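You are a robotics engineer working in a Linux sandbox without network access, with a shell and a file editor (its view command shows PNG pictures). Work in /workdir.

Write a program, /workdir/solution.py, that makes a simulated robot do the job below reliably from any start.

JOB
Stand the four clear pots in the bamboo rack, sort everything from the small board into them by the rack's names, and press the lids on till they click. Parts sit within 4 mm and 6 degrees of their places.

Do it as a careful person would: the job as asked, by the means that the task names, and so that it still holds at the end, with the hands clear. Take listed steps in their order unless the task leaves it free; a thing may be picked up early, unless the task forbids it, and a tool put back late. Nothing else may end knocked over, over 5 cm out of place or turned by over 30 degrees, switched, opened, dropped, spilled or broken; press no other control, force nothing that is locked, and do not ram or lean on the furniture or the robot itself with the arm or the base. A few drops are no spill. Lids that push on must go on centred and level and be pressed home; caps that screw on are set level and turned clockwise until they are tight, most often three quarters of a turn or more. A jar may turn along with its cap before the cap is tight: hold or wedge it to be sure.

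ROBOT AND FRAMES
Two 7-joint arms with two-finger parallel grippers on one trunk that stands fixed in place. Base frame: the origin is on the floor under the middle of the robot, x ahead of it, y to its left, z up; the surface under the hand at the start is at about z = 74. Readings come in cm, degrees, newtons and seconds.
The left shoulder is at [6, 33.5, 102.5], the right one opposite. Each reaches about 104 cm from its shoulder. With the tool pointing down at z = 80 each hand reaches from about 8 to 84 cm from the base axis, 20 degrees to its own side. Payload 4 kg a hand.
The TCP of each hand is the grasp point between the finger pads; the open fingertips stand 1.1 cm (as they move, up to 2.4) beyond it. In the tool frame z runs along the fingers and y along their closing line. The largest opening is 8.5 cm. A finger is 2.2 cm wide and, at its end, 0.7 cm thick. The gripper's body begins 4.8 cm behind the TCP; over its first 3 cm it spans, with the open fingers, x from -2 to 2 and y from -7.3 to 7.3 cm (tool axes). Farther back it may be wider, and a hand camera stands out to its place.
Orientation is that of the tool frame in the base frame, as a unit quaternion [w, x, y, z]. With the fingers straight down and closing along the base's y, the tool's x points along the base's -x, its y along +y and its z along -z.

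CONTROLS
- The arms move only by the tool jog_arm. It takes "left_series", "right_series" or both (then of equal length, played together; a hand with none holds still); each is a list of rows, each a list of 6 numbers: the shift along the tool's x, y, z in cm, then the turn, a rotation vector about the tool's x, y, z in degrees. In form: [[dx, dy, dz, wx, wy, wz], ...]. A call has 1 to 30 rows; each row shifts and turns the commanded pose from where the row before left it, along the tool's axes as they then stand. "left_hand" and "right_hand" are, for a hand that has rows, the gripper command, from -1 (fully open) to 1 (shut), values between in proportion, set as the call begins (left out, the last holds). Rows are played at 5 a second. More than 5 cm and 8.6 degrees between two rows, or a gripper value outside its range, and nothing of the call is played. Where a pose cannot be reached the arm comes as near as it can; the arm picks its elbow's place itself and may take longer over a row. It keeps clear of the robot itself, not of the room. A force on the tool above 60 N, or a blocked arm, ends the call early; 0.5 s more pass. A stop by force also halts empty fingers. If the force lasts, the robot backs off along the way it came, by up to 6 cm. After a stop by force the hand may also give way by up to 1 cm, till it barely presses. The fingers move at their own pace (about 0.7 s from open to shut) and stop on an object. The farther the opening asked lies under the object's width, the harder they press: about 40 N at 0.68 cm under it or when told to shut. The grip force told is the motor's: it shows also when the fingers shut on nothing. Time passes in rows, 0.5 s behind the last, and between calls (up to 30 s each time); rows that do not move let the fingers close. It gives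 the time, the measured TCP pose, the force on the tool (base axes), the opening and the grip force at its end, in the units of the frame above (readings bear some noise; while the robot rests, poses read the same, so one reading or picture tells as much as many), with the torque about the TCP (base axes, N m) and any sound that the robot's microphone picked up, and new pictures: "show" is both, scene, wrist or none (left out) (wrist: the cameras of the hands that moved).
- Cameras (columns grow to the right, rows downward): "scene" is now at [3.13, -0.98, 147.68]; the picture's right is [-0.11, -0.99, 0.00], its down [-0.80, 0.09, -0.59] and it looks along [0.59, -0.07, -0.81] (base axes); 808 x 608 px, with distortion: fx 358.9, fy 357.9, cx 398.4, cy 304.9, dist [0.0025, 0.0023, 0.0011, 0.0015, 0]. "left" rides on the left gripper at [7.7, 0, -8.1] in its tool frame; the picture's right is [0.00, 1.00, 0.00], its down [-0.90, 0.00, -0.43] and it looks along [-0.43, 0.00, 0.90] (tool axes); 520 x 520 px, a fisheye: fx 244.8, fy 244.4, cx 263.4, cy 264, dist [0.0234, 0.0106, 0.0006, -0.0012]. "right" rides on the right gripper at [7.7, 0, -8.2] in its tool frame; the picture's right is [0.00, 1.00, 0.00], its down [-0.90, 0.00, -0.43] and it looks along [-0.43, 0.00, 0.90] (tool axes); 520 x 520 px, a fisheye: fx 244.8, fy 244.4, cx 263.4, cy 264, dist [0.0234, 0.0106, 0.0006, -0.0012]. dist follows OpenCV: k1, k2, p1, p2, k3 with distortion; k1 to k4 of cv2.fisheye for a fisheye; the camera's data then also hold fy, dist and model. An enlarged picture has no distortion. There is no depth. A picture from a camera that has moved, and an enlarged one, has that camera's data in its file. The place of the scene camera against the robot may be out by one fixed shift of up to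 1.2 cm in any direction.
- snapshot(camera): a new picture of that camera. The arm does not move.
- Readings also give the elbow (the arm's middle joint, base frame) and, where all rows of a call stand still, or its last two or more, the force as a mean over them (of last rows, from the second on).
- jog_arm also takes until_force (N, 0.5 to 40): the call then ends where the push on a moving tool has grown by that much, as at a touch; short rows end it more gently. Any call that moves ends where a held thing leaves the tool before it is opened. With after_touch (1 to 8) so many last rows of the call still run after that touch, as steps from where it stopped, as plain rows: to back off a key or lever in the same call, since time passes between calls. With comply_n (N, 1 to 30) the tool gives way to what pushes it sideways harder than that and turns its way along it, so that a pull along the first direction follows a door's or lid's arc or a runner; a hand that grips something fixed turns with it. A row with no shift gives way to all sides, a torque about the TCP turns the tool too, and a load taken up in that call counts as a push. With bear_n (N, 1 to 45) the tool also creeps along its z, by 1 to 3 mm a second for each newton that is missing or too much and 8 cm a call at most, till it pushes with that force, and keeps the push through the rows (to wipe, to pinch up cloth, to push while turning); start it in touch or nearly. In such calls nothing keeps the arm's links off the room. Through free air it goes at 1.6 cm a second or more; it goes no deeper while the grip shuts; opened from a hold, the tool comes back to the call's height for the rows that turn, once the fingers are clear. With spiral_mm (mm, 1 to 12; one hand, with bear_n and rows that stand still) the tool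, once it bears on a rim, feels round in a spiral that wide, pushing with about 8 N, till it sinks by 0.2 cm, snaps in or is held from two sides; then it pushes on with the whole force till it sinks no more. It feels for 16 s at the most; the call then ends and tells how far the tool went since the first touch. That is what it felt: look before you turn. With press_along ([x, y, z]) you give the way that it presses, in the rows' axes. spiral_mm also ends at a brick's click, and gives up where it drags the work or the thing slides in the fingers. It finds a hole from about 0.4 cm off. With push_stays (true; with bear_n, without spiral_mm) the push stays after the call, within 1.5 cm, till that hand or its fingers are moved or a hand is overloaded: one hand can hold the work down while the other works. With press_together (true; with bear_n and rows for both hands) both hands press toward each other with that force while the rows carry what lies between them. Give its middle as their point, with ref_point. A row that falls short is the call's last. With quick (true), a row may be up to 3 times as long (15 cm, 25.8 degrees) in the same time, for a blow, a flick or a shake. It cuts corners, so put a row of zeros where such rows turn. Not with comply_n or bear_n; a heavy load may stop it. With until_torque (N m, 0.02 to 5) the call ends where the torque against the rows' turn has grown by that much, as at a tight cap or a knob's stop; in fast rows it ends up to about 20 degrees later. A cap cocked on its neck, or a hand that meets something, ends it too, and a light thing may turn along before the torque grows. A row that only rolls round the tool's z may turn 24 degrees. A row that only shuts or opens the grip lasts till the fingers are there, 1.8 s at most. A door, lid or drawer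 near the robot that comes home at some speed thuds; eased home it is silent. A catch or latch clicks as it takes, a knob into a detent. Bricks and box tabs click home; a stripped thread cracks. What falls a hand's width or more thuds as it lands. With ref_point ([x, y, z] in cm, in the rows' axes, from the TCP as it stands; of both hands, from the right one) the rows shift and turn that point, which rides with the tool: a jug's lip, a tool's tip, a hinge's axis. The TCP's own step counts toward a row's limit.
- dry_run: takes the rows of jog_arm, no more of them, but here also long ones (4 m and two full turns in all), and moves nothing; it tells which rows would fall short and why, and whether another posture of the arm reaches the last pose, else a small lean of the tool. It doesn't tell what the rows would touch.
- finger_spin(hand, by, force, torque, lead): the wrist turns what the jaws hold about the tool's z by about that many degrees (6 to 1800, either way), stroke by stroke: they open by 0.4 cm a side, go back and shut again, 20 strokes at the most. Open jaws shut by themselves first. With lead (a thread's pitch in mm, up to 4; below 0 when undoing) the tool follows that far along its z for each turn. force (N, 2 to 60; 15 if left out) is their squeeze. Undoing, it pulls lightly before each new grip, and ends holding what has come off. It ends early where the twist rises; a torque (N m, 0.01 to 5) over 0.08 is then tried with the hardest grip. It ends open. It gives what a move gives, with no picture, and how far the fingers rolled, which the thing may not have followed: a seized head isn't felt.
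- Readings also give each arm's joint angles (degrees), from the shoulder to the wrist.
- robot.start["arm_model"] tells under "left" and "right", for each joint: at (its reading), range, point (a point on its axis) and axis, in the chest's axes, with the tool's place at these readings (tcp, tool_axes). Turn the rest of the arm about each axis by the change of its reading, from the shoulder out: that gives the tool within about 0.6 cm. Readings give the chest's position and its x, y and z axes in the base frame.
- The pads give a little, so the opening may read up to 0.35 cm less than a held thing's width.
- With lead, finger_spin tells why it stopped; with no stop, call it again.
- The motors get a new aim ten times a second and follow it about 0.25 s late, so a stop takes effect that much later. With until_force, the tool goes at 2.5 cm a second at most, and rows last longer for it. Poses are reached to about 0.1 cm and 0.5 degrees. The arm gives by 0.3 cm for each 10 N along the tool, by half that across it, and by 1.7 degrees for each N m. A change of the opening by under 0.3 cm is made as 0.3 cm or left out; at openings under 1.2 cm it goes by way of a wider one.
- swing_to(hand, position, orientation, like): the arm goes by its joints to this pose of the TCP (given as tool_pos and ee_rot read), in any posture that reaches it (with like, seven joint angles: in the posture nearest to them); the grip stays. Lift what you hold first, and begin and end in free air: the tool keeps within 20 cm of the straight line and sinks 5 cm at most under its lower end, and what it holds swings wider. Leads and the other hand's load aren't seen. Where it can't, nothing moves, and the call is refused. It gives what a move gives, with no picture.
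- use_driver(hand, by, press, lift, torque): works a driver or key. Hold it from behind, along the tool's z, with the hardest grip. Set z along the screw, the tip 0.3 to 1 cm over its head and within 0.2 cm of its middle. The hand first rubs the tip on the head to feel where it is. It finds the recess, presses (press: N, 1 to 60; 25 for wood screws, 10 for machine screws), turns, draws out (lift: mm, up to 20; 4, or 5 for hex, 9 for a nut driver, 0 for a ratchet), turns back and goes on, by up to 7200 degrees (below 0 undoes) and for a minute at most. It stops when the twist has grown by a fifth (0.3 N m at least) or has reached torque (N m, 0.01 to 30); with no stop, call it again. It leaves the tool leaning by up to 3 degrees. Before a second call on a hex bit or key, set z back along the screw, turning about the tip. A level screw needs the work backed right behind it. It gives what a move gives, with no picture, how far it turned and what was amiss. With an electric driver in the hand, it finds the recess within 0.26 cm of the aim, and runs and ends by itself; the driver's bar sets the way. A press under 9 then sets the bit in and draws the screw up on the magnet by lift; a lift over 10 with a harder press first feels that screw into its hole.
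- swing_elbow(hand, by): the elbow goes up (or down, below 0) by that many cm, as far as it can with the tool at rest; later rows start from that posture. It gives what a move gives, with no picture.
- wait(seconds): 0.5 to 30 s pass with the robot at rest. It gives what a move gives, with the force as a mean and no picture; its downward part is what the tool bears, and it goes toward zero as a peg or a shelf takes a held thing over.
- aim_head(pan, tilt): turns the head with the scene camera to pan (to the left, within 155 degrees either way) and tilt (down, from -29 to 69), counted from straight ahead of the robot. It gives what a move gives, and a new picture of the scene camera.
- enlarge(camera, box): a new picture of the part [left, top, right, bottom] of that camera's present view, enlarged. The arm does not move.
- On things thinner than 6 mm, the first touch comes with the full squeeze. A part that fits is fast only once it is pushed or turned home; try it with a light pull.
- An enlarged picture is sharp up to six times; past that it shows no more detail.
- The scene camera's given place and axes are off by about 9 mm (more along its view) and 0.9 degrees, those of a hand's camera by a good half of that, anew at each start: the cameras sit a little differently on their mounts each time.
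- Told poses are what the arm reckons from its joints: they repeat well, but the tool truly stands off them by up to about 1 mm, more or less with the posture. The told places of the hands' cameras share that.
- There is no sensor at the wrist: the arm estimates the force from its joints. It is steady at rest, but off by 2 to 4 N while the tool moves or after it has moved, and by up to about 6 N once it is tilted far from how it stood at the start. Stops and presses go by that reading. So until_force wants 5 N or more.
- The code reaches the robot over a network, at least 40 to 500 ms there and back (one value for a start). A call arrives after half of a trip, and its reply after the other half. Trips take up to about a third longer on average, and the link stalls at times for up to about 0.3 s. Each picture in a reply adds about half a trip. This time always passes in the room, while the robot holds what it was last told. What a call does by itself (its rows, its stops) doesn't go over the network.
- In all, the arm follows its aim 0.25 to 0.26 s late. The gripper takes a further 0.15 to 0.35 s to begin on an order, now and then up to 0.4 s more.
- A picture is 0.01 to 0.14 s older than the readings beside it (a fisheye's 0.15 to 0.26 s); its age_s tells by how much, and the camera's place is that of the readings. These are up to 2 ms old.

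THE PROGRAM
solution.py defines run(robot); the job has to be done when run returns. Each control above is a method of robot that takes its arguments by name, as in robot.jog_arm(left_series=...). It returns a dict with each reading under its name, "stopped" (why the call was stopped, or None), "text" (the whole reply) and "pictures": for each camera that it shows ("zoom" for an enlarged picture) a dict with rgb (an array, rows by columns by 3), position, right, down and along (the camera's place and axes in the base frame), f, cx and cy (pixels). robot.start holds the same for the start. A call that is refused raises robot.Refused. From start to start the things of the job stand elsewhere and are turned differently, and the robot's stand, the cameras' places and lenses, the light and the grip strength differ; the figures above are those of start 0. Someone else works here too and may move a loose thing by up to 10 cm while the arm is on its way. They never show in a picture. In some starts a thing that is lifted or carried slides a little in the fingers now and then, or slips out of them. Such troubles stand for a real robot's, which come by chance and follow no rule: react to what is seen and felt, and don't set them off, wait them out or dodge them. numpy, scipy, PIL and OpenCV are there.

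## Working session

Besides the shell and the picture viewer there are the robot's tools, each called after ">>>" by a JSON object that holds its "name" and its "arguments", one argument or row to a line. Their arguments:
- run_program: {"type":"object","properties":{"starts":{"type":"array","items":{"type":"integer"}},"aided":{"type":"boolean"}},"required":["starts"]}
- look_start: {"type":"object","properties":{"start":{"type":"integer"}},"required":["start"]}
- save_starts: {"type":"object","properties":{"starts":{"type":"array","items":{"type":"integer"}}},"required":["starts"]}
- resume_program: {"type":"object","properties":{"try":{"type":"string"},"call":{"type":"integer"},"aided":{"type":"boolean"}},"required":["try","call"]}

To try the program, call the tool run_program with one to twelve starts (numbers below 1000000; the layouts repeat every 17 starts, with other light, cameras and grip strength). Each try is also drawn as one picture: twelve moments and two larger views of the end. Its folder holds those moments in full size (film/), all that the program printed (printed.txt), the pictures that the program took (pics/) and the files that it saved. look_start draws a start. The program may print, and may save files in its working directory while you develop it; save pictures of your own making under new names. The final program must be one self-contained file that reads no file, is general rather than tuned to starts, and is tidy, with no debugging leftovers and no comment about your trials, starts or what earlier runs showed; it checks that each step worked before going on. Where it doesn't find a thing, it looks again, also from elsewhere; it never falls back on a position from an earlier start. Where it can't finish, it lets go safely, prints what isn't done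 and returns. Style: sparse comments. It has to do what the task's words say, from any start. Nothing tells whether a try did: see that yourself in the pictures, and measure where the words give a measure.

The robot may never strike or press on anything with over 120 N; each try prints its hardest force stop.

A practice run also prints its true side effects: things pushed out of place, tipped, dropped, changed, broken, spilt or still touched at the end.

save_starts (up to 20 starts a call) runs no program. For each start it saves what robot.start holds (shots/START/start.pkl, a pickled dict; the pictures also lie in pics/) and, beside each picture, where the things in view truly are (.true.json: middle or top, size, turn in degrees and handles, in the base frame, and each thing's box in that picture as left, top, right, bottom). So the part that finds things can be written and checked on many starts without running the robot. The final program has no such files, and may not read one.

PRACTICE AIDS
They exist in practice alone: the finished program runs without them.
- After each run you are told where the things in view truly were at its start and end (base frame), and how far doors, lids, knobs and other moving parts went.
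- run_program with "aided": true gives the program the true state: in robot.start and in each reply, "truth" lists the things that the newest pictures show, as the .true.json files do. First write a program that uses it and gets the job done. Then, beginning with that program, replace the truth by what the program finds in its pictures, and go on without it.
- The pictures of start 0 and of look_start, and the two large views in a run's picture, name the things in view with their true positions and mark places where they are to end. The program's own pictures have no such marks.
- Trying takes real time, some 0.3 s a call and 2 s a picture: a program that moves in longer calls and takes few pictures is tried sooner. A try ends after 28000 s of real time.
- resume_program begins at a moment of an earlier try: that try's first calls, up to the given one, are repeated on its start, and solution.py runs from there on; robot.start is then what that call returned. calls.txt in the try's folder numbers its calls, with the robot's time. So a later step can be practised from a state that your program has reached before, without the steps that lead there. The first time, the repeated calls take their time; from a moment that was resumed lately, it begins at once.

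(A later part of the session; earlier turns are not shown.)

```bash
cd /workdir/dev/parts && wc -l *.py && cat 10_head.py 20_camera.py
```

```text
  166 10_head.py
  160 20_camera.py
  164 30_fit.py
  172 40_find.py
  124 50_world.py
  192 60_arm.py
  978 total
"""Stand four pots in the rack, sort the vegetables into them by name, and press the lids on.

Lengths are in cm and angles in degrees, in the robot's base frame unless said otherwise.
"""
from collections import Counter
from dataclasses import dataclass, field
from functools import lru_cache
from itertools import product

import cv2
import numpy as np
from numpy.linalg import norm
from scipy import ndimage, optimize

HANDS = ("left", "right")
SIDE = {"left": 1, "right": -1}
UP = np.array([0.0, 0.0, 1.0])
FINGERS_DOWN = np.diag([-1.0, 1.0, -1.0])
FULL_OPENING = 8.5
STILL = [0.0] * 6
WRIST, LINK_RADIUS, JOINT_MARGIN = 31.0, 6.8, 15.0
HOME = {"left": ((50, 46, 112), 50, [-25, 21, -12, 68, 4, 92, 143]),
        "right": ((54, -34, 113), -45, [12, 24, 23, 62, -9, 96, 143])}
WIDE_BERTH = 0.8
FISHEYE_EDGE = 1.15
TABLE_GUESS = 74.0
WORK_AREA = (26.0, 98.0), (-62.0, 54.0)

RACK_HALF, RACK_HEIGHT = (21.0, 6.6), 2.0
WELL_ALONG, WELL_BACK = (-15.3, -5.1, 5.1, 15.3), 1.1
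WELL_RADIUS, WELL_BEVEL, WELL_FLOOR = 4.42, 0.2, 0.6
STRIP_HALF, STRIP_MIDDLE = (20.45, 1.03), -5.07
BOARD_HALF, BOARD_HEIGHT = (10.7, 9.7), 1.4
RIM_RADIUS, RIM_HEIGHT, RIM_THICKNESS = 4.37, 5.3, 0.3
FOOT_RADIUS, POT_FLOOR = 4.2, 0.4
LID_RADIUS, LID_THICKNESS, PLUG_DEPTH = 4.7, 0.35, 0.6
KNOB_RADIUS, KNOB_TOP = 1.2, 2.7
SHEET_HALF, SHEET_HEIGHT, SHEET_LEAN, SHEET_DEPTH = 21.0, 30.0, 15.0, 22.0

WANTED = {"onion": 3, "jalapeno": 2, "thyme": 1, "scallion": 1}
HALF_SIZE = {"onion": (1.6, 1.6, 1.6), "jalapeno": (3.0, 1.0, 1.0),
             "thyme": (3.3, 1.2, 0.9), "scallion": (2.7, 1.55, 1.05)}


class Setback(Exception):
    """A step did not work out; look again and choose anew."""


# ---------------------------------------------------------------- geometry

def unit(v):
    return v / np.maximum(norm(v, axis=-1, keepdims=True), 1e-9)


def turn(rotation_vector):
    return cv2.Rodrigues(np.radians(np.asarray(rotation_vector, float)))[0]


def turn_vector(rotation):
    return np.degrees(cv2.Rodrigues(np.ascontiguousarray(rotation))[0].ravel())


def about_z(angle):
    return turn([0, 0, angle])


def heading(angle):
    return np.array([np.cos(np.radians(angle)), np.sin(np.radians(angle)), 0.0])


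def bearing(v):
    return np.degrees(np.arctan2(v[1], v[0]))


def wrap(angle, span=360):
    return (angle + span / 2) % span - span / 2


def angle_between(a, b):
    return np.degrees(np.arccos(np.clip(unit(a) @ unit(b), -1, 1)))


def align(a, b):
    """The smallest rotation that takes direction a to direction b."""
    return turn(unit(np.cross(a, b)) * angle_between(a, b))


def at_height(p, z):
    return np.array([p[0], p[1], z])


def flat_distance(a, b):
    return float(norm(np.asarray(a)[:2] - np.asarray(b)[:2]))


def ring(count):
    a = np.linspace(0, 2 * np.pi, count, endpoint=False)
    return np.c_[np.cos(a), np.sin(a), np.zeros(count)]


@dataclass
class Pose:
    p: np.ndarray
    R: np.ndarray = field(default_factory=lambda: np.eye(3))

    def __matmul__(self, other):
        if isinstance(other, Pose):
            return Pose(self.p + self.R @ other.p, self.R @ other.R)
        return self.p + np.asarray(other, float) @ self.R.T

    def inverse(self):
        return Pose(-self.R.T @ self.p, self.R.T)

    def shifted(self, by):
        return Pose(self.p + by, self.R)

    def raised_to(self, z):
        return Pose(at_height(self.p, max(z, self.p[2])), self.R)

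    def nudged(self, x):
        """Shifted by x[:3] and turned by x[3:], both in the outer frame."""
        return Pose(self.p + x[:3], turn(x[3:6]) @ self.R)

    @property
    def axis(self):
        return self.R[:, 2]

    @property
    def tilt(self):
        return angle_between(self.axis, UP)


def tool_pose(p, yaw, pointing=-UP):
    return Pose(np.asarray(p, float), align(-UP, pointing) @ about_z(yaw) @ FINGERS_DOWN)


def yaw_and_lean(R):
    upright = align(R[:, 2], -UP) @ R
    yaw = bearing(-upright[:, 0])
    return yaw, turn_vector(about_z(-yaw) @ R @ FINGERS_DOWN)


def to_quaternion(R):
    v = np.radians(turn_vector(R))
    return [float(np.cos(norm(v) / 2))] + (unit(v) * np.sin(norm(v) / 2)).tolist()


def from_quaternion(q):
    v = np.array(q[1:], float)
    return turn(unit(v) * np.degrees(2 * np.arctan2(norm(v), q[0])))


@dataclass(eq=False)
class Thing:
    """Origins: a pot's rim, a lid's seating face, the top of the rack or board, a piece's middle."""
    kind: str
    pose: Pose

    @property
    def p(self):
        return self.pose.p


def fingertip(width):
    """How far the fingertips stand beyond the TCP at this opening."""
    return np.sqrt(5.75 ** 2 - (3.7 - (FULL_OPENING - width) / 2) ** 2) - 3.3


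# ---------------------------------------------------------------- pictures

@dataclass
class Mount:
    """What is learnt about one camera: how it really sits, and its colour cast."""
    error: np.ndarray = field(default_factory=lambda: np.zeros(6))
    gain: np.ndarray = None


class View:
    """A picture with its geometry. Colours are scaled so that the table reads about (1, 1, 1)."""

    def __init__(self, picture, mount, table, tool=None):
        self.mount, self.tool = mount, tool
        self.told = Pose(np.array(picture["position"], float),
                         np.array([picture[name] for name in ("right", "down", "along")], float).T)
        self.focal = np.array([picture["f"], picture.get("fy", picture["f"])], float)
        self.centre = np.array([picture["cx"], picture["cy"]], float)
        self.fisheye = picture.get("model") == "fisheye"
        self.dist = picture.get("dist")
        self.rgb = np.asarray(picture["rgb"], np.float32)
        self.valid = np.float32(picture.get("covered", np.ones(self.rgb.shape[:2])))
        if self.fisheye:
            pixels = np.indices(self.valid.shape)[::-1].transpose(1, 2, 0)
            self.valid[norm((pixels - self.centre) / self.focal, axis=2) > FISHEYE_EDGE] = 0
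        if mount.gain is None:
            mount.gain = 1 / commonest_colour(self.sample(Chart(WORK_AREA, table, 1.0).points))
        burnt = picture.get("burnt", self.rgb[..., 0] > 248)
        self.rgb = self.rgb * mount.gain
        red, green, blue = np.moveaxis(self.rgb, -1, 0)
        red[burnt] = np.maximum(red, 1.4 * green - 0.4 * np.minimum(blue, green))[burnt]

    @property
    def pose(self):
        return self.told @ Pose(self.mount.error[:3], turn(self.mount.error[3:]))

    def bend(self, angle):
        return angle * (1 + sum(k * angle ** (2 * i + 2) for i, k in enumerate(self.dist)))

    def project(self, points):
        local = self.pose.inverse() @ points
        flat, depth = local[..., :2], local[..., 2:]
        if self.fisheye:
            off_axis = np.maximum(norm(flat, axis=-1, keepdims=True), 1e-9)
            angle = np.minimum(np.arctan2(off_axis, depth), 1.6)
            return self.centre + self.focal * flat / off_axis * self.bend(angle)
        return self.centre + self.focal * flat / np.maximum(depth, 1e-3)

    def rays(self, pixels):
        flat = (np.asarray(pixels, float) - self.centre) / self.focal
        depth = np.ones(flat.shape[:-1] + (1,))
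        if self.fisheye:
            angle = bent = np.maximum(norm(flat, axis=-1, keepdims=True), 1e-9)
            for _ in range(4):
                angle = angle * bent / self.bend(angle)
            flat, depth = flat / bent * np.sin(angle), np.cos(angle)
        return unit(np.concatenate([flat, depth], axis=-1)) @ self.pose.R.T

    def lookup(self, image, pixels):
        grid = pixels.astype(np.float32).reshape(-1, pixels.shape[-2], 2)
        values = cv2.remap(image, grid[..., 0], grid[..., 1], cv2.INTER_LINEAR)
        return values.reshape(pixels.shape[:-1] + image.shape[2:])

    def sample(self, points):
        return self.lookup(self.rgb, self.project(points))

    def shows(self, points):
        return self.lookup(self.valid, self.project(points)) > 0.99

    def onto(self, points, z):
        """Where the lines of sight through the points meet the level z."""
        eye = self.pose.p
        points = np.asarray(points, float)
        return eye + (points - eye) * (z - eye[2]) / (points[..., 2:] - eye[2])

    def blank(self, points):
        outline = cv2.convexHull(self.project(points).round().astype(np.int32))
        cv2.fillConvexPoly(self.valid, outline, 0.0)

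    def hide_gripper(self, width):
        """Ignore the part of a hand camera's picture that its own gripper fills."""
        inner, tip = width / 2, fingertip(width)
        finger = (-0.2, -0.3), (1.1, -0.3), (1.7, 0.7), (1.9, 4), (-0.2, 4)
        for side in (1, -1):
            self.blank(self.tool @ [(x, side * (inner + y), tip - z) for x in (-1.3, 1.3) for y, z in finger])
            self.blank(self.tool @ list(product([0], (side * inner, side * 9, side * 20), (-0.6, -8))))
        self.blank(self.tool @ list(product([0], (-8, 0, 8), (-3.6, -8))))


class Chart:
    """A level grid of points; rows run along x and columns along y."""

    def __init__(self, area, z, step):
        (x0, x1), (y0, y1) = area
        x, y = np.meshgrid(np.arange(x0, x1, step), np.arange(y0, y1, step), indexing="ij")
        self.points = np.dstack([x, y, np.full_like(x, z)])
        self.step, self.z = step, z

    def at(self, row, column):
        return self.points[0, 0] + self.step * np.stack([row, column, np.zeros_like(row)], axis=-1)

    def cells(self, length):
        return max(1, round(length / self.step))


def around(p, reach):
    return (p[0] - reach, p[0] + reach), (p[1] - reach, p[1] + reach)


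def stitch(tiles):
    """One evenly exposed picture from enlarged ones that share their camera's place."""
    f = tiles[0]["f"]
    corners = np.array([(np.array(corner) - [t["cx"], t["cy"]]) * f / t["f"] for t in tiles
                        for corner in ((0, 0), t["rgb"].shape[1::-1])])
    origin = corners.min(axis=0)
    width, height = np.ptp(corners, axis=0).astype(int)
    canvas, burnt = np.zeros((height, width, 3), np.float32), np.zeros((height, width), bool)
    for t in tiles:
        scale = f / t["f"]
        placing = np.c_[scale * np.eye(2), -origin - scale * np.array([t["cx"], t["cy"]])]
        layer = cv2.warpAffine(np.dstack([t["rgb"], np.ones(t["rgb"].shape[:2])]), placing, (width, height))
        rgb, covered = layer[..., :3], layer[..., 3] > 0.99
        shared = covered & (canvas.min(axis=2) > 30) & (rgb.min(axis=2) > 30)
        exposure = np.median(canvas[shared] / rgb[shared], axis=0) if shared.any() else 1.0
        canvas[covered], burnt[covered] = rgb[covered] * exposure, rgb[covered, 0] > 248
    return dict(tiles[0], rgb=canvas, burnt=burnt, covered=canvas.any(axis=2), cx=-origin[0], cy=-origin[1])


def commonest_colour(rgb):
    colours = rgb[rgb.min(axis=-1) > 20]
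    traits = np.log(colours) @ np.array([[1, 0, 0], [-1, -1, 0.15], [0, 1, 0]])
    trials = traits[::max(1, len(traits) // 300)]
    near = norm(trials[:, None] - traits, axis=2) < 0.04
    return np.median(colours[near[near.sum(axis=1).argmax()]], axis=0).astype(np.float32)


def blur(image, sigma):
    return cv2.GaussianBlur(image.astype(np.float32), (0, 0), sigma)


def disc(radius):
    return cv2.getStructuringElement(cv2.MORPH_ELLIPSE, (2 * radius + 1,) * 2)


def tidy(mask, close, cut):
    mask = cv2.morphologyEx(mask.astype(np.uint8), cv2.MORPH_CLOSE, disc(close))
    return cv2.morphologyEx(mask, cv2.MORPH_OPEN, disc(cut)) > 0


def blobs(mask):
    labels, count = ndimage.label(mask)
    return [labels == i + 1 for i in range(count)]


def peaks(score, least, spacing):
    rows, columns = np.nonzero((score >= least) & (score == ndimage.maximum_filter(score, 2 * spacing + 1)))
    order = np.argsort(-score[rows, columns])
    return list(zip(rows[order], columns[order]))
```

```bash
cd /workdir/dev/parts && cat 30_fit.py
```

```text
# ---------------------------------------------------------------- fitting outlines to pictures

RIDGE, ANY_STEP = "ridge", "any step"
TRACE_STEP = 0.04


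def rectangle(half, spacing):
    points, outward = [], []
    for axis, side in product((0, 1), (1, -1)):
        for t in np.linspace(0.5 - half[1 - axis], half[1 - axis] - 0.5, max(4, int(2 * half[1 - axis] / spacing))):
            outward.append(side * np.eye(3)[axis])
            points.append(outward[-1] * half[axis] + t * np.eye(3)[1 - axis])
    return np.array(points), np.array(outward)


def outlines(kind, eye):
    """Edges in a thing's own frame: points, outward and upward directions, and the change of colour outward."""
    def silhouette(points, outward, bottom, top):
        near = np.sum((eye - points) * outward, axis=1) > 0
        return points + np.where(near, bottom, top)[:, None] * UP, outward, UP

    if kind == "pot":
        return [(RIM_RADIUS * ring(90), ring(90), UP, RIDGE)]
    if kind == "lid":
        return [(*silhouette(LID_RADIUS * ring(90), ring(90), 0, LID_THICKNESS), (0.7, -0.7, 0))]
    if kind == "board":
        return [(*silhouette(*rectangle(BOARD_HALF, 0.8), -BOARD_HEIGHT, 0), (-0.4, 0, 0.4))]
    if kind == "rack":
        strip, outward = rectangle(STRIP_HALF, 0.8)
        wells = np.vstack([WELL_RADIUS * ring(36) + [along, WELL_BACK, -WELL_BEVEL] for along in WELL_ALONG])
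        return [(strip + [0, STRIP_MIDDLE, 0], outward, UP, (0, 0, -0.4)),
                (wells, np.tile(ring(36), (4, 1)), UP, (0.3, 0.3, 0))]
    outward = ring(48) @ align(UP, eye).T
    return [(HALF_SIZE[kind][0] * outward, outward, unit(eye), ANY_STEP)]


def contrast(rgb, look):
    """How strongly the sought edge shows at each place of profiles that run across it."""
    level = ndimage.uniform_filter1d(rgb.mean(axis=2), 15, axis=1) + 0.1
    if look == RIDGE:
        smooth = ndimage.gaussian_filter1d(rgb, 1.5, axis=1)
        before, after = (np.maximum(smooth - np.roll(smooth, shift, axis=1), 0) for shift in (7, -7))
        return np.sqrt(before * after).max(axis=2) / level
    slope = 5 * ndimage.gaussian_filter1d(rgb, 2, axis=1, order=1)
    return (norm(slope, axis=2) / 2 if look == ANY_STEP else slope @ np.array(look)) / level


class Trace:
    """The edges that a picture shows near a thing's outline, measured square to the lines of sight."""

    def __init__(self, view, kind, pose, reach):
        eye = view.pose.p
        self.offsets = TRACE_STEP * np.arange(-int(reach / TRACE_STEP) - 10, int(reach / TRACE_STEP) + 11)
        parts = []
        for local, outward, up, look in outlines(kind, pose.inverse() @ eye):
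            points, tangent = pose @ local, np.cross(up, outward) @ pose.R.T
            across = unit(np.cross(tangent, eye - points))
            across *= np.sign(np.sum(across * (outward @ pose.R.T), axis=1))[:, None]
            grid = points[:, None] + self.offsets[:, None] * across[:, None]
            rgb = sum(view.sample(grid + t * tangent[:, None]) for t in (-0.1, 0, 0.1)) / 3
            shown = ndimage.minimum_filter1d(view.shows(grid), 15, axis=1, mode="constant")
            parts.append((local, across, contrast(rgb, look) * shown, shown[:, len(self.offsets) // 2]))
        self.local, self.across, strength, self.shown = map(np.concatenate, zip(*parts))
        self.points = pose @ self.local
        self.grain = 0.02 + 0.4 * norm(self.points - eye, axis=1) / view.focal[0]
        before, after = np.roll(strength, 1, axis=1), np.roll(strength, -1, axis=1)
        peak = (strength > 0.03) & (strength > before) & (strength >= after) & (before != 0) & (after != 0)
        self.index, place = np.nonzero(peak)
        self.offset = self.offsets[place] + TRACE_STEP / 2 * (after - before)[peak] / (2 * strength - before - after)[peak]
        self.weight = np.tanh(strength[peak] / 0.15)
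        self.support = np.zeros_like(strength)
        self.support[peak] = self.weight
        self.support = ndimage.grey_dilation(self.support, structure=-0.05 * np.arange(-4, 5)[None] ** 2)

    def score(self, shifts):
        place = np.clip(np.round((shifts - self.offsets[0]) / TRACE_STEP), 0, len(self.offsets) - 1).astype(int)
        return self.support[np.arange(len(self.points)), place].sum(axis=-1)

    def close(self, shifts=0.0):
        """Weights of the edges that lie on the outline, once it is shifted so."""
        miss = (self.offset - (shifts + np.zeros(len(self.points)))[self.index]) / self.grain[self.index]
        return self.weight * np.clip(1 - (miss / 3) ** 2, 0, 1) ** 2


@dataclass
class Fit:
    pose: Pose
    support: float
    shown: float
    spread: np.ndarray


def fit(view, thing, slack, about=None):
    """Move a thing onto its outline in the picture. slack: how far it may be off, along and round about's axes."""
    slack = np.array(slack, float)
    about = about or Pose(thing.p)
    random, x, pose = np.random.default_rng(0), np.zeros(6), thing.pose
    size = norm(outlines(thing.kind, UP)[0][0], axis=1).max()
    wide = min(2.0, 2 * (slack[:3].max() + np.radians(slack[3:].max()) * size))
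    for reach in (wide, 0.4, 0.2):
        trace = Trace(view, thing.kind, pose, reach)
        if len(trace.index) < 8:
            return Fit(thing.pose, 0.0, 0.0, slack)
        moves = np.c_[trace.across @ about.R, np.radians(np.cross(trace.points - about.p, trace.across) @ about.R)] * slack
        rows, wanted = moves[trace.index], trace.offset + (moves @ x)[trace.index]
        here = moves @ x
        if reach > 0.2:
            picks = random.choice(len(rows), (1500, max(3, np.count_nonzero(slack))), p=trace.weight / trace.weight.sum())
            a, b = rows[picks] / 0.06, wanted[picks, None] / 0.06
            trials = np.vstack([x, np.linalg.solve(a.mT @ a + np.eye(6), a.mT @ b)[..., 0]])
            x = trials[np.argmax(trace.score(trials @ moves.T - here) - 0.4 * np.sum(trials ** 2, axis=1))]
        for _ in range(5):
            weighted = rows.T * trace.close(moves @ x - here) / trace.grain[trace.index] ** 2 / 4
            information = weighted @ rows + np.eye(6)
            x = np.linalg.solve(information, weighted @ wanted)
        pose = about @ Pose(x[:3] * slack[:3], turn(x[3:] * slack[3:])) @ about.inverse() @ thing.pose
    support = trace.score(moves @ x - here) / max(trace.shown.sum(), 0.25 * len(trace.shown))
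    return Fit(pose, support, trace.shown.mean(), slack * np.sqrt(np.diag(np.linalg.inv(information))))


def sliding(cm, degrees=0.0):
    return cm, cm, 0, 0, 0, degrees


def calibrate(views, things, mounts):
    """Find the cameras' mounting errors from several views of the same things. Returns the things' change of height."""
    def place(x):
        for mount, error in zip(mounts.values(), x[1:].reshape(-1, 6)):
            mount.error = error
        return [t.pose.nudged(np.r_[d[:2], x[0], 0, 0, d[5]]) for t, d in zip(things, x[1:].reshape(-1, 6)[len(mounts):])]

    def misses(x):
        poses, cameras = place(x), {id(view): view.pose.inverse() for view in views}
        return np.concatenate([np.sum(planes * (cameras[id(view)] @ poses[i] @ local), axis=1)
                               for view, i, local, planes in sightings] + [x / prior])

    prior = np.concatenate([[0.15]] + [np.repeat((0.9, 0.7) if name == "scene" else 0.4, (3, 3) if name == "scene" else 6)
                                       for name in mounts] + [np.full(6 * len(things), 3.0)])
    x = np.concatenate([[0.0]] + [mount.error for mount in mounts.values()] + [np.zeros(6 * len(things))])
    for slack in (1.0, 0.2):
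        sightings = []
        for view, (i, pose) in product(views, enumerate(place(x))):
            seen = fit(view, Thing(things[i].kind, pose), (slack, slack, slack / 2, slack / 2, slack / 2, slack))
            if seen.support > 0.4 and seen.shown > 0.4:
                trace = Trace(view, things[i].kind, seen.pose, 0.2)
                weight = trace.close()
                index, offset = trace.index[weight > 0.1], trace.offset[weight > 0.1]
                sight = unit(trace.points[index] + offset[:, None] * trace.across[index] - view.pose.p)
                planes = trace.across[index] - sight * np.sum(sight * trace.across[index], axis=1)[:, None]
                scale = np.sqrt(weight[weight > 0.1]) / trace.grain[index] / 2
                sightings.append((view, i, trace.local[index], planes @ view.pose.R * scale[:, None]))
        slopes = optimize.approx_fprime(x, misses, 1e-4)
        for spread in (np.inf, np.inf, 8, 4, 2, 1, 1):
            miss = misses(x)
            trust = 1 / np.sqrt(1 + (miss / spread) ** 2)
            trust[-len(x):] = 1
            x = x - np.linalg.lstsq(slopes * trust[:, None], miss * trust)[0]
    quality = np.median(np.abs(misses(x)))
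    for thing, pose in zip(things, place(x)):
        thing.pose = pose
    calibrate.sightings = sightings
    return x[0], quality, len(sightings)
```

```bash
cd /workdir/dev/parts && cat 40_find.py
```

```text
# ---------------------------------------------------------------- finding things

class Colours:
    """Which materials the colours could be."""

    def __init__(self, rgb):
        red, self.light, blue = np.moveaxis(np.log(np.maximum(rgb, 0) + 0.04), -1, 0)
        self.red, self.blue = red, blue = red - self.light, blue - self.light
        self.wood = (red > 0.09) & (blue < -0.38)
        self.teal = (red < -0.35) & (blue > np.minimum(red + 0.1, -0.6))
        self.leaf = (red < 0.03 - 0.04 * (blue + 0.45)) & (blue < -0.42) & ~self.teal
        self.paper = (self.light + 2 * (red - blue) > 0.3) & (blue > -0.33) & (red > -0.05)
        self.cream = (blue < -0.12) & (blue > -0.5) & (red > -0.12) & (red < 0.02 - 0.25 * blue) & (self.light > -0.5)


def box(half_u, half_v, u0=0.0, v0=0.0):
    return lambda u, v: (np.abs(u - u0) < half_u) & (np.abs(v - v0) < half_v)


def frame(half_u, half_v, width):
    return lambda u, v: box(half_u + width, half_v + width)(u, v) & ~box(half_u, half_v)(u, v)


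def band(inner, outer):
    return lambda u, v: (np.hypot(u, v) >= inner) & (np.hypot(u, v) < outer)


def matches(chart, layers, reach, least, spacing, yaws=(0,)):
    """Poses, best first, where the weighted means of (image, shape, weight) layers add up to enough."""
    x, y = chart.step * np.mgrid[-chart.cells(reach):chart.cells(reach) + 1, -chart.cells(reach):chart.cells(reach) + 1]
    scores = np.zeros((len(yaws),) + chart.points.shape[:2], np.float32)
    for score, yaw in zip(scores, yaws):
        c, s, _ = heading(yaw)
        for image, shape, weight in layers:
            kernel = shape(c * x + s * y, c * y - s * x).astype(np.float32)
            score += cv2.filter2D(image.astype(np.float32), -1, weight * kernel / kernel.sum(), borderType=cv2.BORDER_CONSTANT)
    best, found = scores.max(axis=0), []
    for row, column in peaks(best, least, chart.cells(spacing / 2)):
        pose = Pose(chart.points[row, column], about_z(yaws[scores[:, row, column].argmax()]))
        if all(flat_distance(pose.p, other.p) > spacing for _, other in found):
            found.append((float(best[row, column]), pose))
    return found


def find_table(view, z):
    """The part of the work area that is table top, which is bluer than floor and wall."""
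    chart = Chart(WORK_AREA, z, 0.25)
    blue = np.where(view.shows(chart.points), Colours(blur(view.sample(chart.points), 1)).blue, -0.3)
    edges = []
    for profile in np.percentile(blue, 85, axis=1), np.percentile(blue[chart.cells(20):], 85, axis=0):
        rise = (profile[4:] - profile[:-4])[:chart.cells(24)] * (profile[4:][:chart.cells(24)] > -0.1)
        edges.append(rise.argmax() + 2 if rise.max() > 0.035 else 0)
    near, right, _ = chart.points[tuple(edges)]
    return (near, WORK_AREA[0][1]), (right, WORK_AREA[1][1])


def find_sheets(view, area, z):
    """Instruction sheets that stand on the table, each by the middle of its bottom edge."""
    chart = Chart(area, z, 0.4)
    colours = Colours(blur(view.sample(chart.points), 0.5))
    warmth = np.where(colours.wood, 0, colours.red - colours.blue)
    warmer, lighter = (ndimage.correlate1d(image, [-1, 0, 0, 0, 1], axis=0) for image in (warmth, colours.light))
    edge = np.clip(warmer / 0.07, -1, 1) * (lighter > 0) * view.shows(chart.points)
    paper = np.clip(warmth / 0.1, 0, 1)
    layers = [(edge, box(SHEET_HALF, 0.6), 1), (paper, box(SHEET_HALF, 1, v0=1.2), 2), (paper, box(SHEET_HALF + 2, 1, v0=1.2), -2)]
    return [Thing("sheet", pose) for _, pose in matches(chart, layers, 24, 0.45, 36, np.arange(-116, -63, 1.0))]


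def read_labels(view, rack):
    """The name in front of each well, by likeness to the names written out."""
    v, u = np.mgrid[0.85:-0.85:-0.05, -4.7:4.7:0.05]
    likeness = []
    for along in WELL_ALONG:
        light = view.sample(rack.pose @ np.dstack([u + along, v + STRIP_MIDDLE, 0 * u])).mean(axis=2)
        ink = 1 - light / blur(cv2.dilate(light, disc(12)), 8)
        likeness.append([max(cv2.matchTemplate(ink, written(name, width), cv2.TM_CCOEFF_NORMED).max()
                             for width in np.arange(0.9, 1.2, 0.02)) for name in WANTED])
    wells, names = optimize.linear_sum_assignment(likeness, maximize=True)
    read_labels.debug = np.array(likeness)
    return {list(WANTED)[name]: int(well) for well, name in zip(wells, names)}


def written(name, letter_width):
    page = np.zeros((200, 1000), np.uint8)
    cv2.putText(page, name.upper(), (20, 150), cv2.FONT_HERSHEY_SIMPLEX, 4, 255, 12)
    x, y, width, height = cv2.boundingRect(page)
    size = min(176, int(20 * letter_width * len(name))), 24
    word = cv2.resize(page[y:y + height, x:x + width], size, interpolation=cv2.INTER_AREA)
    return blur(np.pad(word, ((2, 2), ((180 - size[0]) // 2,) * 2)), 2)


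def find_rack(view, area, z):
    chart = Chart(area, z + RACK_HEIGHT, 0.5)
    colours = Colours(blur(view.sample(chart.points), 0.5))
    layers = [(colours.wood | colours.teal, box(*RACK_HALF), 0.6), (colours.wood, frame(*RACK_HALF, 1.5), -0.6),
              (colours.paper, box(*STRIP_HALF, v0=STRIP_MIDDLE), 0.7), (colours.paper, box(*RACK_HALF), -0.5)]
    found = matches(chart, layers, 24, 0.35, 30, range(-180, 1, 3))
    return confirmed(view, "rack", found[:1], sliding(0.5, 1.5), 0.3)


def find_board(view, area, z):
    chart = Chart(area, z + BOARD_HEIGHT, 0.5)
    wood = Colours(blur(view.sample(chart.points), 0.5)).wood
    layers = [(wood, box(*BOARD_HALF), 1), (wood, frame(*BOARD_HALF, 1.5), -1)]
    return confirmed(view, "board", matches(chart, layers, 17, 0.55, 30, range(-90, 90, 3))[:1], sliding(0.5, 2), 0.3)


def find_pots(view, area, z):
    chart = Chart(area, z + RIM_HEIGHT + WELL_FLOOR / 2, 0.12)
    rgb = blur(view.sample(chart.points), 0.7)
    ridge = np.tanh(cv2.morphologyEx(rgb, cv2.MORPH_TOPHAT, disc(3)).max(axis=2) / (rgb.mean(axis=2) + 0.1) / 0.15)
    layers = [(ridge, band(RIM_RADIUS - 0.2, RIM_RADIUS + 0.2), 1), (ridge, band(RIM_RADIUS - 1, RIM_RADIUS + 1), -1)]
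    return confirmed(view, "pot", matches(chart, layers, 5.5, 0.1, 6)[:8], (0.5, 0.5, 0.5, 4, 4, 0), 0.6)


def find_lids(view, area, z):
    chart = Chart(area, z, 0.25)
    teal = Colours(blur(view.sample(chart.points), 0.7)).teal
    layers = [(teal, band(0, LID_RADIUS - 0.2), 1), (teal, band(LID_RADIUS, LID_RADIUS + 1), -0.5)]
    return confirmed(view, "lid", matches(chart, layers, 6, 0.55, 6), (0.5, 0.5, 1, 4, 4, 0), 0.5)


def confirmed(view, kind, guesses, slack, least):
    fits = [fit(view, Thing(kind, pose), slack) for _, pose in guesses]
    return [Thing(kind, seen.pose) for seen in fits if seen.support > least and seen.shown > 0.4]


def find_onions(view, area, z):
    chart = Chart(area, z + HALF_SIZE["onion"][2], 0.15)
    cream = Colours(blur(view.sample(chart.points), 1)).cream & view.shows(chart.points)
    layers = [(cream, band(0, 1.3), 1), (cream, band(2.2, 2.8), -0.5)]
    onions = confirmed(view, "onion", matches(chart, layers, 3, 0.4, 2)[:12], sliding(0.4), 0.45)
    return [onion for i, onion in enumerate(onions) if all(flat_distance(onion.p, other.p) > 2 for other in onions[:i])]


def find_greens(view, area, z):
    """Jalapenos, thyme and scallions, each with its x axis along its length."""
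    coarse = Chart(area, z + 1.0, 0.3)
    leaf = Colours(view.sample(coarse.points)).leaf & view.shows(coarse.points)
    found = []
    for _, spot in matches(coarse, [(leaf, band(0, 1.2), 1)], 1.5, 0.45, 2):
        if not any(covers(piece, spot.p, 0.4) for piece in found):
            piece = shape_of_green(view, Chart(around(spot.p, 6.5), coarse.z, 0.13), found)
            found += [piece] if piece else []
    return found


def covers(piece, points, margin):
    local = piece.pose.inverse() @ points
    return box(*np.add(HALF_SIZE[piece.kind][:2], margin))(local[..., 0], local[..., 1])


def shape_of_green(view, chart, others):
    colours = Colours(blur(view.sample(chart.points), 0.8))
    free = view.shows(chart.points)
    for other in others:
        free &= ~covers(other, chart.points, 0.2)
    leaf = colours.leaf & free
    middle = leaf & (norm(chart.points - chart.points.mean(axis=(0, 1)), axis=2) < 1.8)
    if middle.sum() < 60:
        return None
    if np.percentile(colours.light[middle], 75) > 0.0:
        kind, white = "scallion", (colours.blue > -0.6) & (colours.light > 0.2) & (colours.red < 0.09) & (colours.blue < -0.06)
        layers = [(leaf, box(1.6, 1.6, -1.1), 1), (white | leaf, box(2.7, 1.6), 1), (leaf, frame(2.7, 1.6, 0.6), -1)]
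    else:
        kind = "jalapeno" if np.median(colours.red[middle]) < -0.2 else "thyme"
        layers = [(leaf, box(2.7, 0.9), 1.5), (leaf, frame(2.9, 1.2, 0.7), -0.7)]
    poses = [pose for _, pose in matches(chart, layers, 4.2, 0.6, 3, range(0, 360 if kind == "scallion" else 180, 5))]
    pieces = [Thing(kind, pose) for pose in poses if covers(Thing(kind, pose), chart.points.mean(axis=(0, 1)), 0.5)]
    return pieces[0] if pieces else None
```

```bash
cd /workdir/dev/parts && cat 50_world.py 60_arm.py
```

```text
# ---------------------------------------------------------------- what is where

def box_distance(points, middle, half):
    excess = np.abs(points - middle) - half
    return norm(np.maximum(excess, 0), axis=-1) + np.minimum(excess.max(axis=-1), 0)


def distance_to(kind, local):
    """Signed distance from points in a thing's own frame to its surface."""
    x, y, z = np.moveaxis(local, -1, 0)
    profile = np.stack([np.hypot(x, y), z], axis=-1)
    if kind == "pot":
        radius = RIM_RADIUS + np.clip(z / RIM_HEIGHT, -1, 0) * (RIM_RADIUS - FOOT_RADIUS)
        return np.hypot(profile[..., 0] - radius, np.maximum(z, 0)) - RIM_THICKNESS / 2
    if kind == "lid":
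        return np.minimum(box_distance(profile, 0, (LID_RADIUS, LID_THICKNESS)), box_distance(profile, 0, (KNOB_RADIUS, KNOB_TOP)))
    if kind == "board":
        return box_distance(local, (0, 0, -BOARD_HEIGHT), (*BOARD_HALF, BOARD_HEIGHT))
    if kind == "rack":
        from_well = np.hypot(np.abs(x[..., None] - WELL_ALONG).min(axis=-1), y - WELL_BACK)
        hollow = np.minimum(WELL_RADIUS - from_well, z + RACK_HEIGHT - WELL_FLOOR - POT_FLOOR)
        return np.maximum(box_distance(local, (0, 0, -RACK_HEIGHT), (*RACK_HALF, RACK_HEIGHT)), hollow)
    if kind == "sheet":
        c, s, _ = heading(SHEET_LEAN)
        beyond = np.stack([np.abs(x) - SHEET_HALF, np.maximum(z * s - y * c, (y - SHEET_DEPTH) * c + z * s), z - SHEET_HEIGHT])
        return norm(np.maximum(beyond, 0), axis=0) + np.minimum(beyond.max(axis=0), 0) - WIDE_BERTH
    rounding = min(HALF_SIZE[kind])
    return box_distance(local, 0, np.subtract(HALF_SIZE[kind], rounding)) - rounding


def spheres_of(kind):
    """Rows of x, y, z, radius that stand for a carried thing."""
    if kind == "pot":
        rings = [(RIM_RADIUS - 0.2, -0.2), (FOOT_RADIUS - 0.2, 0.4 - RIM_HEIGHT), (FOOT_RADIUS / 2, 0.4 - RIM_HEIGHT)]
        return np.vstack([np.c_[radius * ring(16) + z * UP, np.full(16, 0.4)] for radius, z in rings])
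    if kind == "lid":
        return np.vstack([np.c_[radius * ring(16), np.full(16, PLUG_DEPTH)] for radius in (2, LID_RADIUS - PLUG_DEPTH)])
    length, width, radius = HALF_SIZE[kind]
    return np.unique([(x * (length - radius), y * (width - radius), 0, radius)
                      for x in (-1, -0.5, 0, 0.5, 1) for y in (-1, 1)], axis=0)


def height_of(kind):
    """How far a thing's origin lies above what it stands on."""
    return {"pot": RIM_HEIGHT, "lid": PLUG_DEPTH}.get(kind) or HALF_SIZE[kind][2]


class World:
    def __init__(self):
        self.table, self.area = TABLE_GUESS, WORK_AREA
        self.rack = self.board = None
        self.sheets, self.things = [], []

    def all(self, *kinds):
        return [thing for thing in self.things if thing.kind in kinds]

    def seat(self, well):
        """Where the rim of a pot stands in this well."""
        return at_height(self.rack.pose @ [WELL_ALONG[well], WELL_BACK, 0], self.table + WELL_FLOOR + RIM_HEIGHT)

    def well_at(self, p, within):
        return next((well for well in range(len(WELL_ALONG)) if flat_distance(p, self.seat(well)) < within), None)

    def well_of(self, thing):
        """The well that a pot stands in, or whose pot holds a piece or bears a lid."""
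        if thing.kind in WANTED:
            return self.well_at(thing.p, FOOT_RADIUS)
        level = self.seat(0)[2] + (RIM_THICKNESS if thing.kind == "lid" else 0)
        upright = thing.pose.tilt < 4 and abs(thing.p[2] - level) < 0.45
        return self.well_at(thing.p, 0.45) if upright else None

    def at(self, well, *kinds):
        return [thing for thing in self.all(*kinds) if self.well_of(thing) == well]

    def levels(self):
        return [self.table + z for z in (WELL_FLOOR + POT_FLOOR, RACK_HEIGHT, BOARD_HEIGHT, 0)]

    def ground(self, p):
        floor, rack, board, table = self.levels()
        if self.well_at(p, WELL_RADIUS) is not None:
            return floor
        for thing, half, level in (self.rack, RACK_HALF, rack), (self.board, BOARD_HALF, board):
            if thing and box(*half)(*(thing.pose.inverse() @ p)[:2]):
                return level
        return table

    def rest(self, view, piece):
        """Slide a piece along its line of sight till it lies on something."""
        length, _, height = HALF_SIZE[piece.kind]
        for level in self.levels():
            p = view.onto(piece.p, level + height)
            if self.ground(p) == level:
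                break
        ends = [self.ground(p + side * (length - 0.8) * piece.pose.R[:, 0]) for side in (1, -1)]
        if level == self.table and piece.kind != "onion" and max(ends) > level:
            p = view.onto(p, (level + max(ends)) / 2 + height)
        piece.pose = Pose(p, piece.pose.R)
        return piece

    def move_rack(self, pose):
        change = pose @ self.rack.pose.inverse()
        for thing in [thing for thing in self.things if self.well_of(thing) is not None]:
            thing.pose = change @ thing.pose
        self.rack.pose = pose

    def gaps(self, spheres, without=()):
        """The least gap to the wall and to each thing nearby, for each set of spheres."""
        points, radii = spheres[..., :3], spheres[..., 3]
        gaps = [(points[..., 1] - self.area[1][0] - WIDE_BERTH - radii).min(axis=-1)]
        low = points[..., :2][points[..., 2] - radii < self.table + 12]
        for thing in [self.rack, self.board, *self.sheets, *self.things]:
            if thing is None or thing in without:
                continue
            if thing.kind in ("rack", "board", "sheet") or (np.abs(low - thing.p[:2]).max(axis=1) < 11).any():
                gaps.append((distance_to(thing.kind, thing.pose.inverse() @ points) - radii).min(axis=-1))
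        return np.stack(gaps, axis=-1)

    def crowding(self, spheres, without=()):
        """A cost for passing close to things; infinite for touching one."""
        gaps = self.gaps(spheres, without)
        clear = (gaps.min(axis=-1) > 0.1) & ((spheres[..., 2] - spheres[..., 3]).min(axis=-1) > self.table + 0.1)
        return np.where(clear, 2 * np.sum(np.maximum(1 - gaps / 0.7, 0) ** 2, axis=-1), np.inf)


# ---------------------------------------------------------------- arms

class Link:
    """Calls the robot and keeps its newest readings."""

    def __init__(self, robot):
        self.robot, self.readings, self.snapped = robot, robot.start, False

    def __call__(self, control, **arguments):
        try:
            reply = getattr(self.robot, control)(**arguments)
        except self.robot.Refused as refusal:
            raise Setback(f"{control} was refused: {refusal}") from refusal
        if "left_tool_pos" in reply:
            self.readings = reply
        self.snapped |= any(word in str(reply.get("heard")) for word in ("snap", "click"))
        return reply


class Chain:
    """An arm's joints, to foresee where it goes on a path."""

    def __init__(self, model, chest):
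        self.zero, self.limits = np.array(model["at"], float), np.array(model["range"], float)
        self.points, self.axes = chest @ model["point"], unit(np.array(model["axis"], float)) @ chest.R.T
        self.tool = chest @ Pose(np.array(model["tcp"], float), np.array(model["tool_axes"], float).T)

    def forward(self, angles):
        motion, points, axes = Pose(np.zeros(3)), [], []
        for point, axis, angle in zip(self.points, self.axes, angles - self.zero):
            points.append(motion @ point)
            axes.append(motion.R @ axis)
            R = turn(axis * angle)
            motion = motion @ Pose(point - R @ point, R)
        return motion @ self.tool, np.array(points), np.array(axes)

    def follow(self, angles, poses):
        """The joint angles at the end and spheres for the links all along, or None near a limit."""
        allowed = np.minimum(JOINT_MARGIN, self.room(angles) - 2)
        links = []
        for pose in poses:
            for _ in range(2):
                tool, points, axes = self.forward(angles)
                slopes = np.vstack([np.cross(axes, tool.p - points).T / 30, axes.T])
                miss = np.r_[np.degrees(pose.p - tool.p) / 30, turn_vector(pose.R @ tool.R.T)]
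                angles = angles + slopes.T @ np.linalg.solve(slopes @ slopes.T + 1e-4 * np.eye(6), miss)
            if norm(miss) > 2 or (self.room(angles) < allowed).any():
                return None
            links.append(np.vstack([np.linspace(points[1], points[3], 6)[2:], np.linspace(points[3], points[5], 6)[1:]]))
        return angles, np.dstack([links, np.full((len(links), 9), LINK_RADIUS)])

    def room(self, angles):
        return np.minimum(angles - self.limits[:, 0], self.limits[:, 1] - angles)


@lru_cache(maxsize=None)
def hand_spheres(opening, closed):
    """Rows of x, y, z, radius in the tool frame, for fingers on their way between two openings."""
    inner, tip = opening / 2, fingertip(closed)
    finger = [(x, inner + 0.35, tip - 0.35, 0.35) for x in (-0.8, 0, 0.8)]
    finger += [(x, inner + 0.65, tip - z, 0.65) for x in (-0.5, 0.5) for z in (1.3, 2.1, 2.9, 3.6)]
    finger += [(x, inner + y, tip - z, r) for x in (-0.5, 0.5) for y, z, r in ((0.9, 4.8, 0.9), (2.1, 5.2, 1.15))]
    finger += [(0, inner / 2 + 3.7, -5.3, 1.9), (0, 5.2, -7.6, 2.1)]
    body = [(0, 0, -8.2, 4.0), (0, 0, -11.5, 4.3), (8.5, 0, -10, 3), (-4.5, 0, -11, 2.7), (5, 2.5, -15, 3), (5, -2.5, -15, 3),
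            (0, 0, -16, 4.5), (0, 0, -21, 4.5), (0, 0, -26, 5.5)]
    return np.vstack([finger, np.multiply(finger, (1, -1, 1, 1)), body])


def carried(poses, spheres):
    points = spheres[..., :3] @ np.array([pose.R.T for pose in poses]) + np.array([pose.p for pose in poses])[:, None]
    return np.dstack([points, np.broadcast_to(spheres[..., 3], points.shape[:2])])


@dataclass
class Load:
    thing: Thing
    grip: Pose

    @property
    def spheres(self):
        spheres = spheres_of(self.thing.kind)
        return np.c_[self.grip @ spheres[:, :3], spheres[:, 3]]


class Arm:
    def __init__(self, link, hand):
        start = link.readings
        self.link, self.hand, self.side = link, hand, SIDE[hand]
        self.chain = Chain(start["arm_model"][hand], Pose(np.array(start["chest position"]), np.array(start["chest axes"]).T))
        self.shoulder = self.chain.points[1]
        self.home = tool_pose(*HOME[hand][:2])
        self.load, self.asked = None, FULL_OPENING

    def reading(self, name):
        return np.array(self.link.readings[f"{self.hand}_{name}"], float)

    @property
    def pose(self):
        return Pose(self.reading("tool_pos"), from_quaternion(self.reading("ee_rot")))

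    @property
    def state(self):
        return self.pose, self.reading("joint angles")

    @property
    def width(self):
        return float(np.clip(self.reading("width"), 0, FULL_OPENING))

    @property
    def spheres(self):
        _, links = self.chain.follow(self.reading("joint angles"), [self.pose]) or (None, np.zeros((1, 0, 4)))
        return np.vstack([carried([self.pose], hand_spheres(FULL_OPENING, FULL_OPENING))[0], links[0]])

    def twist(self, pose):
        """The wrist's roll, counted from the one direction that it cannot pass."""
        return self.side * (yaw_and_lean(pose.R)[0] - bearing(pose.p - WRIST * pose.axis - self.shoulder)) % 360

    def effort(self, pose):
        stretch = max(norm(pose.p + rise * UP - WRIST * pose.axis - self.shoulder) for rise in (0, 5))
        twist = self.twist(pose)
        if stretch > 71.5 or not 20 < twist < 340:
            return np.inf
        return (max(stretch - 63, 0) / 6) ** 2 + (max(45 - twist, 0) / 25) ** 2 + ((twist - 110) / 200) ** 2

    def between(self, start, stops, step=3.0, spin=6.0):
        """Poses along straight legs; the hand turns about the vertical the way that its wrist allows."""
        poses = []
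        for a, b in zip([start, *stops], stops):
            (yaw, lean), (last_yaw, last_lean) = yaw_and_lean(a.R), yaw_and_lean(b.R)
            roll = self.side * (self.twist(b) - self.twist(a))
            swing = roll + wrap(last_yaw - yaw - roll)
            count = int(np.ceil(max(norm(b.p - a.p) / step, (abs(swing) + norm(last_lean - lean)) / spin)))
            poses += [Pose(a.p + t * (b.p - a.p), about_z(yaw + t * swing) @ turn(lean + t * (last_lean - lean)) @ FINGERS_DOWN)
                      for t in np.linspace(0, 1, count + 1)[1:]]
        return poses

    def jog(self, rows, opening=None, **options):
        if opening is not None:
            self.asked = opening
            options[f"{self.hand}_hand"] = float(np.clip(1 - 2 * opening / FULL_OPENING, -1, 1))
        reply = self.link("jog_arm", **{f"{self.hand}_series": rows}, **options)
        if self.load and not self.holds():
            kind, self.load = self.load.thing.kind, None
            raise Setback(f"the {kind} slipped out of the fingers")
        return reply

    def holds(self):
        return self.width > max(self.asked + 0.04, 0.2) and self.reading("gripper_force") > 2

    def play(self, poses, opening=None, **options):
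        """Run through the poses; tells why it stopped, if it did."""
        steps = [a.inverse() @ b for a, b in zip([self.pose, *poses], poses)]
        rows = [step.p.tolist() + turn_vector(step.R).tolist() for step in steps] + [STILL]
        for first in range(0, len(rows), 30):
            reply = self.jog(rows[first:first + 30], opening, **options)
            if reply["stopped"] or "out of reach" in reply["text"]:
                return reply["stopped"] or "out of reach"
            opening = None
        return None

    def go(self, stops, opening=None):
        pace = (3.0, 6.0) if self.load else (4.5, 8.0)
        trouble = self.play(self.between(self.pose, stops, *pace), opening)
        if not trouble and self.miss(stops[-1]) > 0.3:
            trouble = self.play(self.between(self.pose, stops[-1:]))
        if trouble or self.miss(stops[-1]) > 0.8:
            raise Setback(f"the {self.hand} hand did not arrive ({trouble})")

    def miss(self, goal):
        return norm(self.pose.p - goal.p) + 0.1 * norm(turn_vector(goal.R @ self.pose.R.T))

    def feel(self, goal, force=6.0):
        """Go slowly till the goal or a touch; tells how far short of the goal it ended."""
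        start = self.pose
        self.play(self.between(start, [goal], 0.5, 2.0), until_force=force)
        return float((goal.p - self.pose.p) @ unit(goal.p - start.p))

    def squeeze(self, width, force):
        """Close by small steps from about this width till the fingers press with the force."""
        for opening in np.arange(width + 0.15, max(width - 1.9, 0.9), -0.3):
            self.jog([STILL] * 3, opening)
            if self.reading("gripper_force") > force:
                break

    def let_go(self, opening):
        self.load = None
        self.jog([STILL] * 4, opening)

    def swing(self, pose):
        self.link("swing_to", hand=self.hand, position=pose.p.tolist(), orientation=to_quaternion(pose.R), like=HOME[self.hand][2])
```

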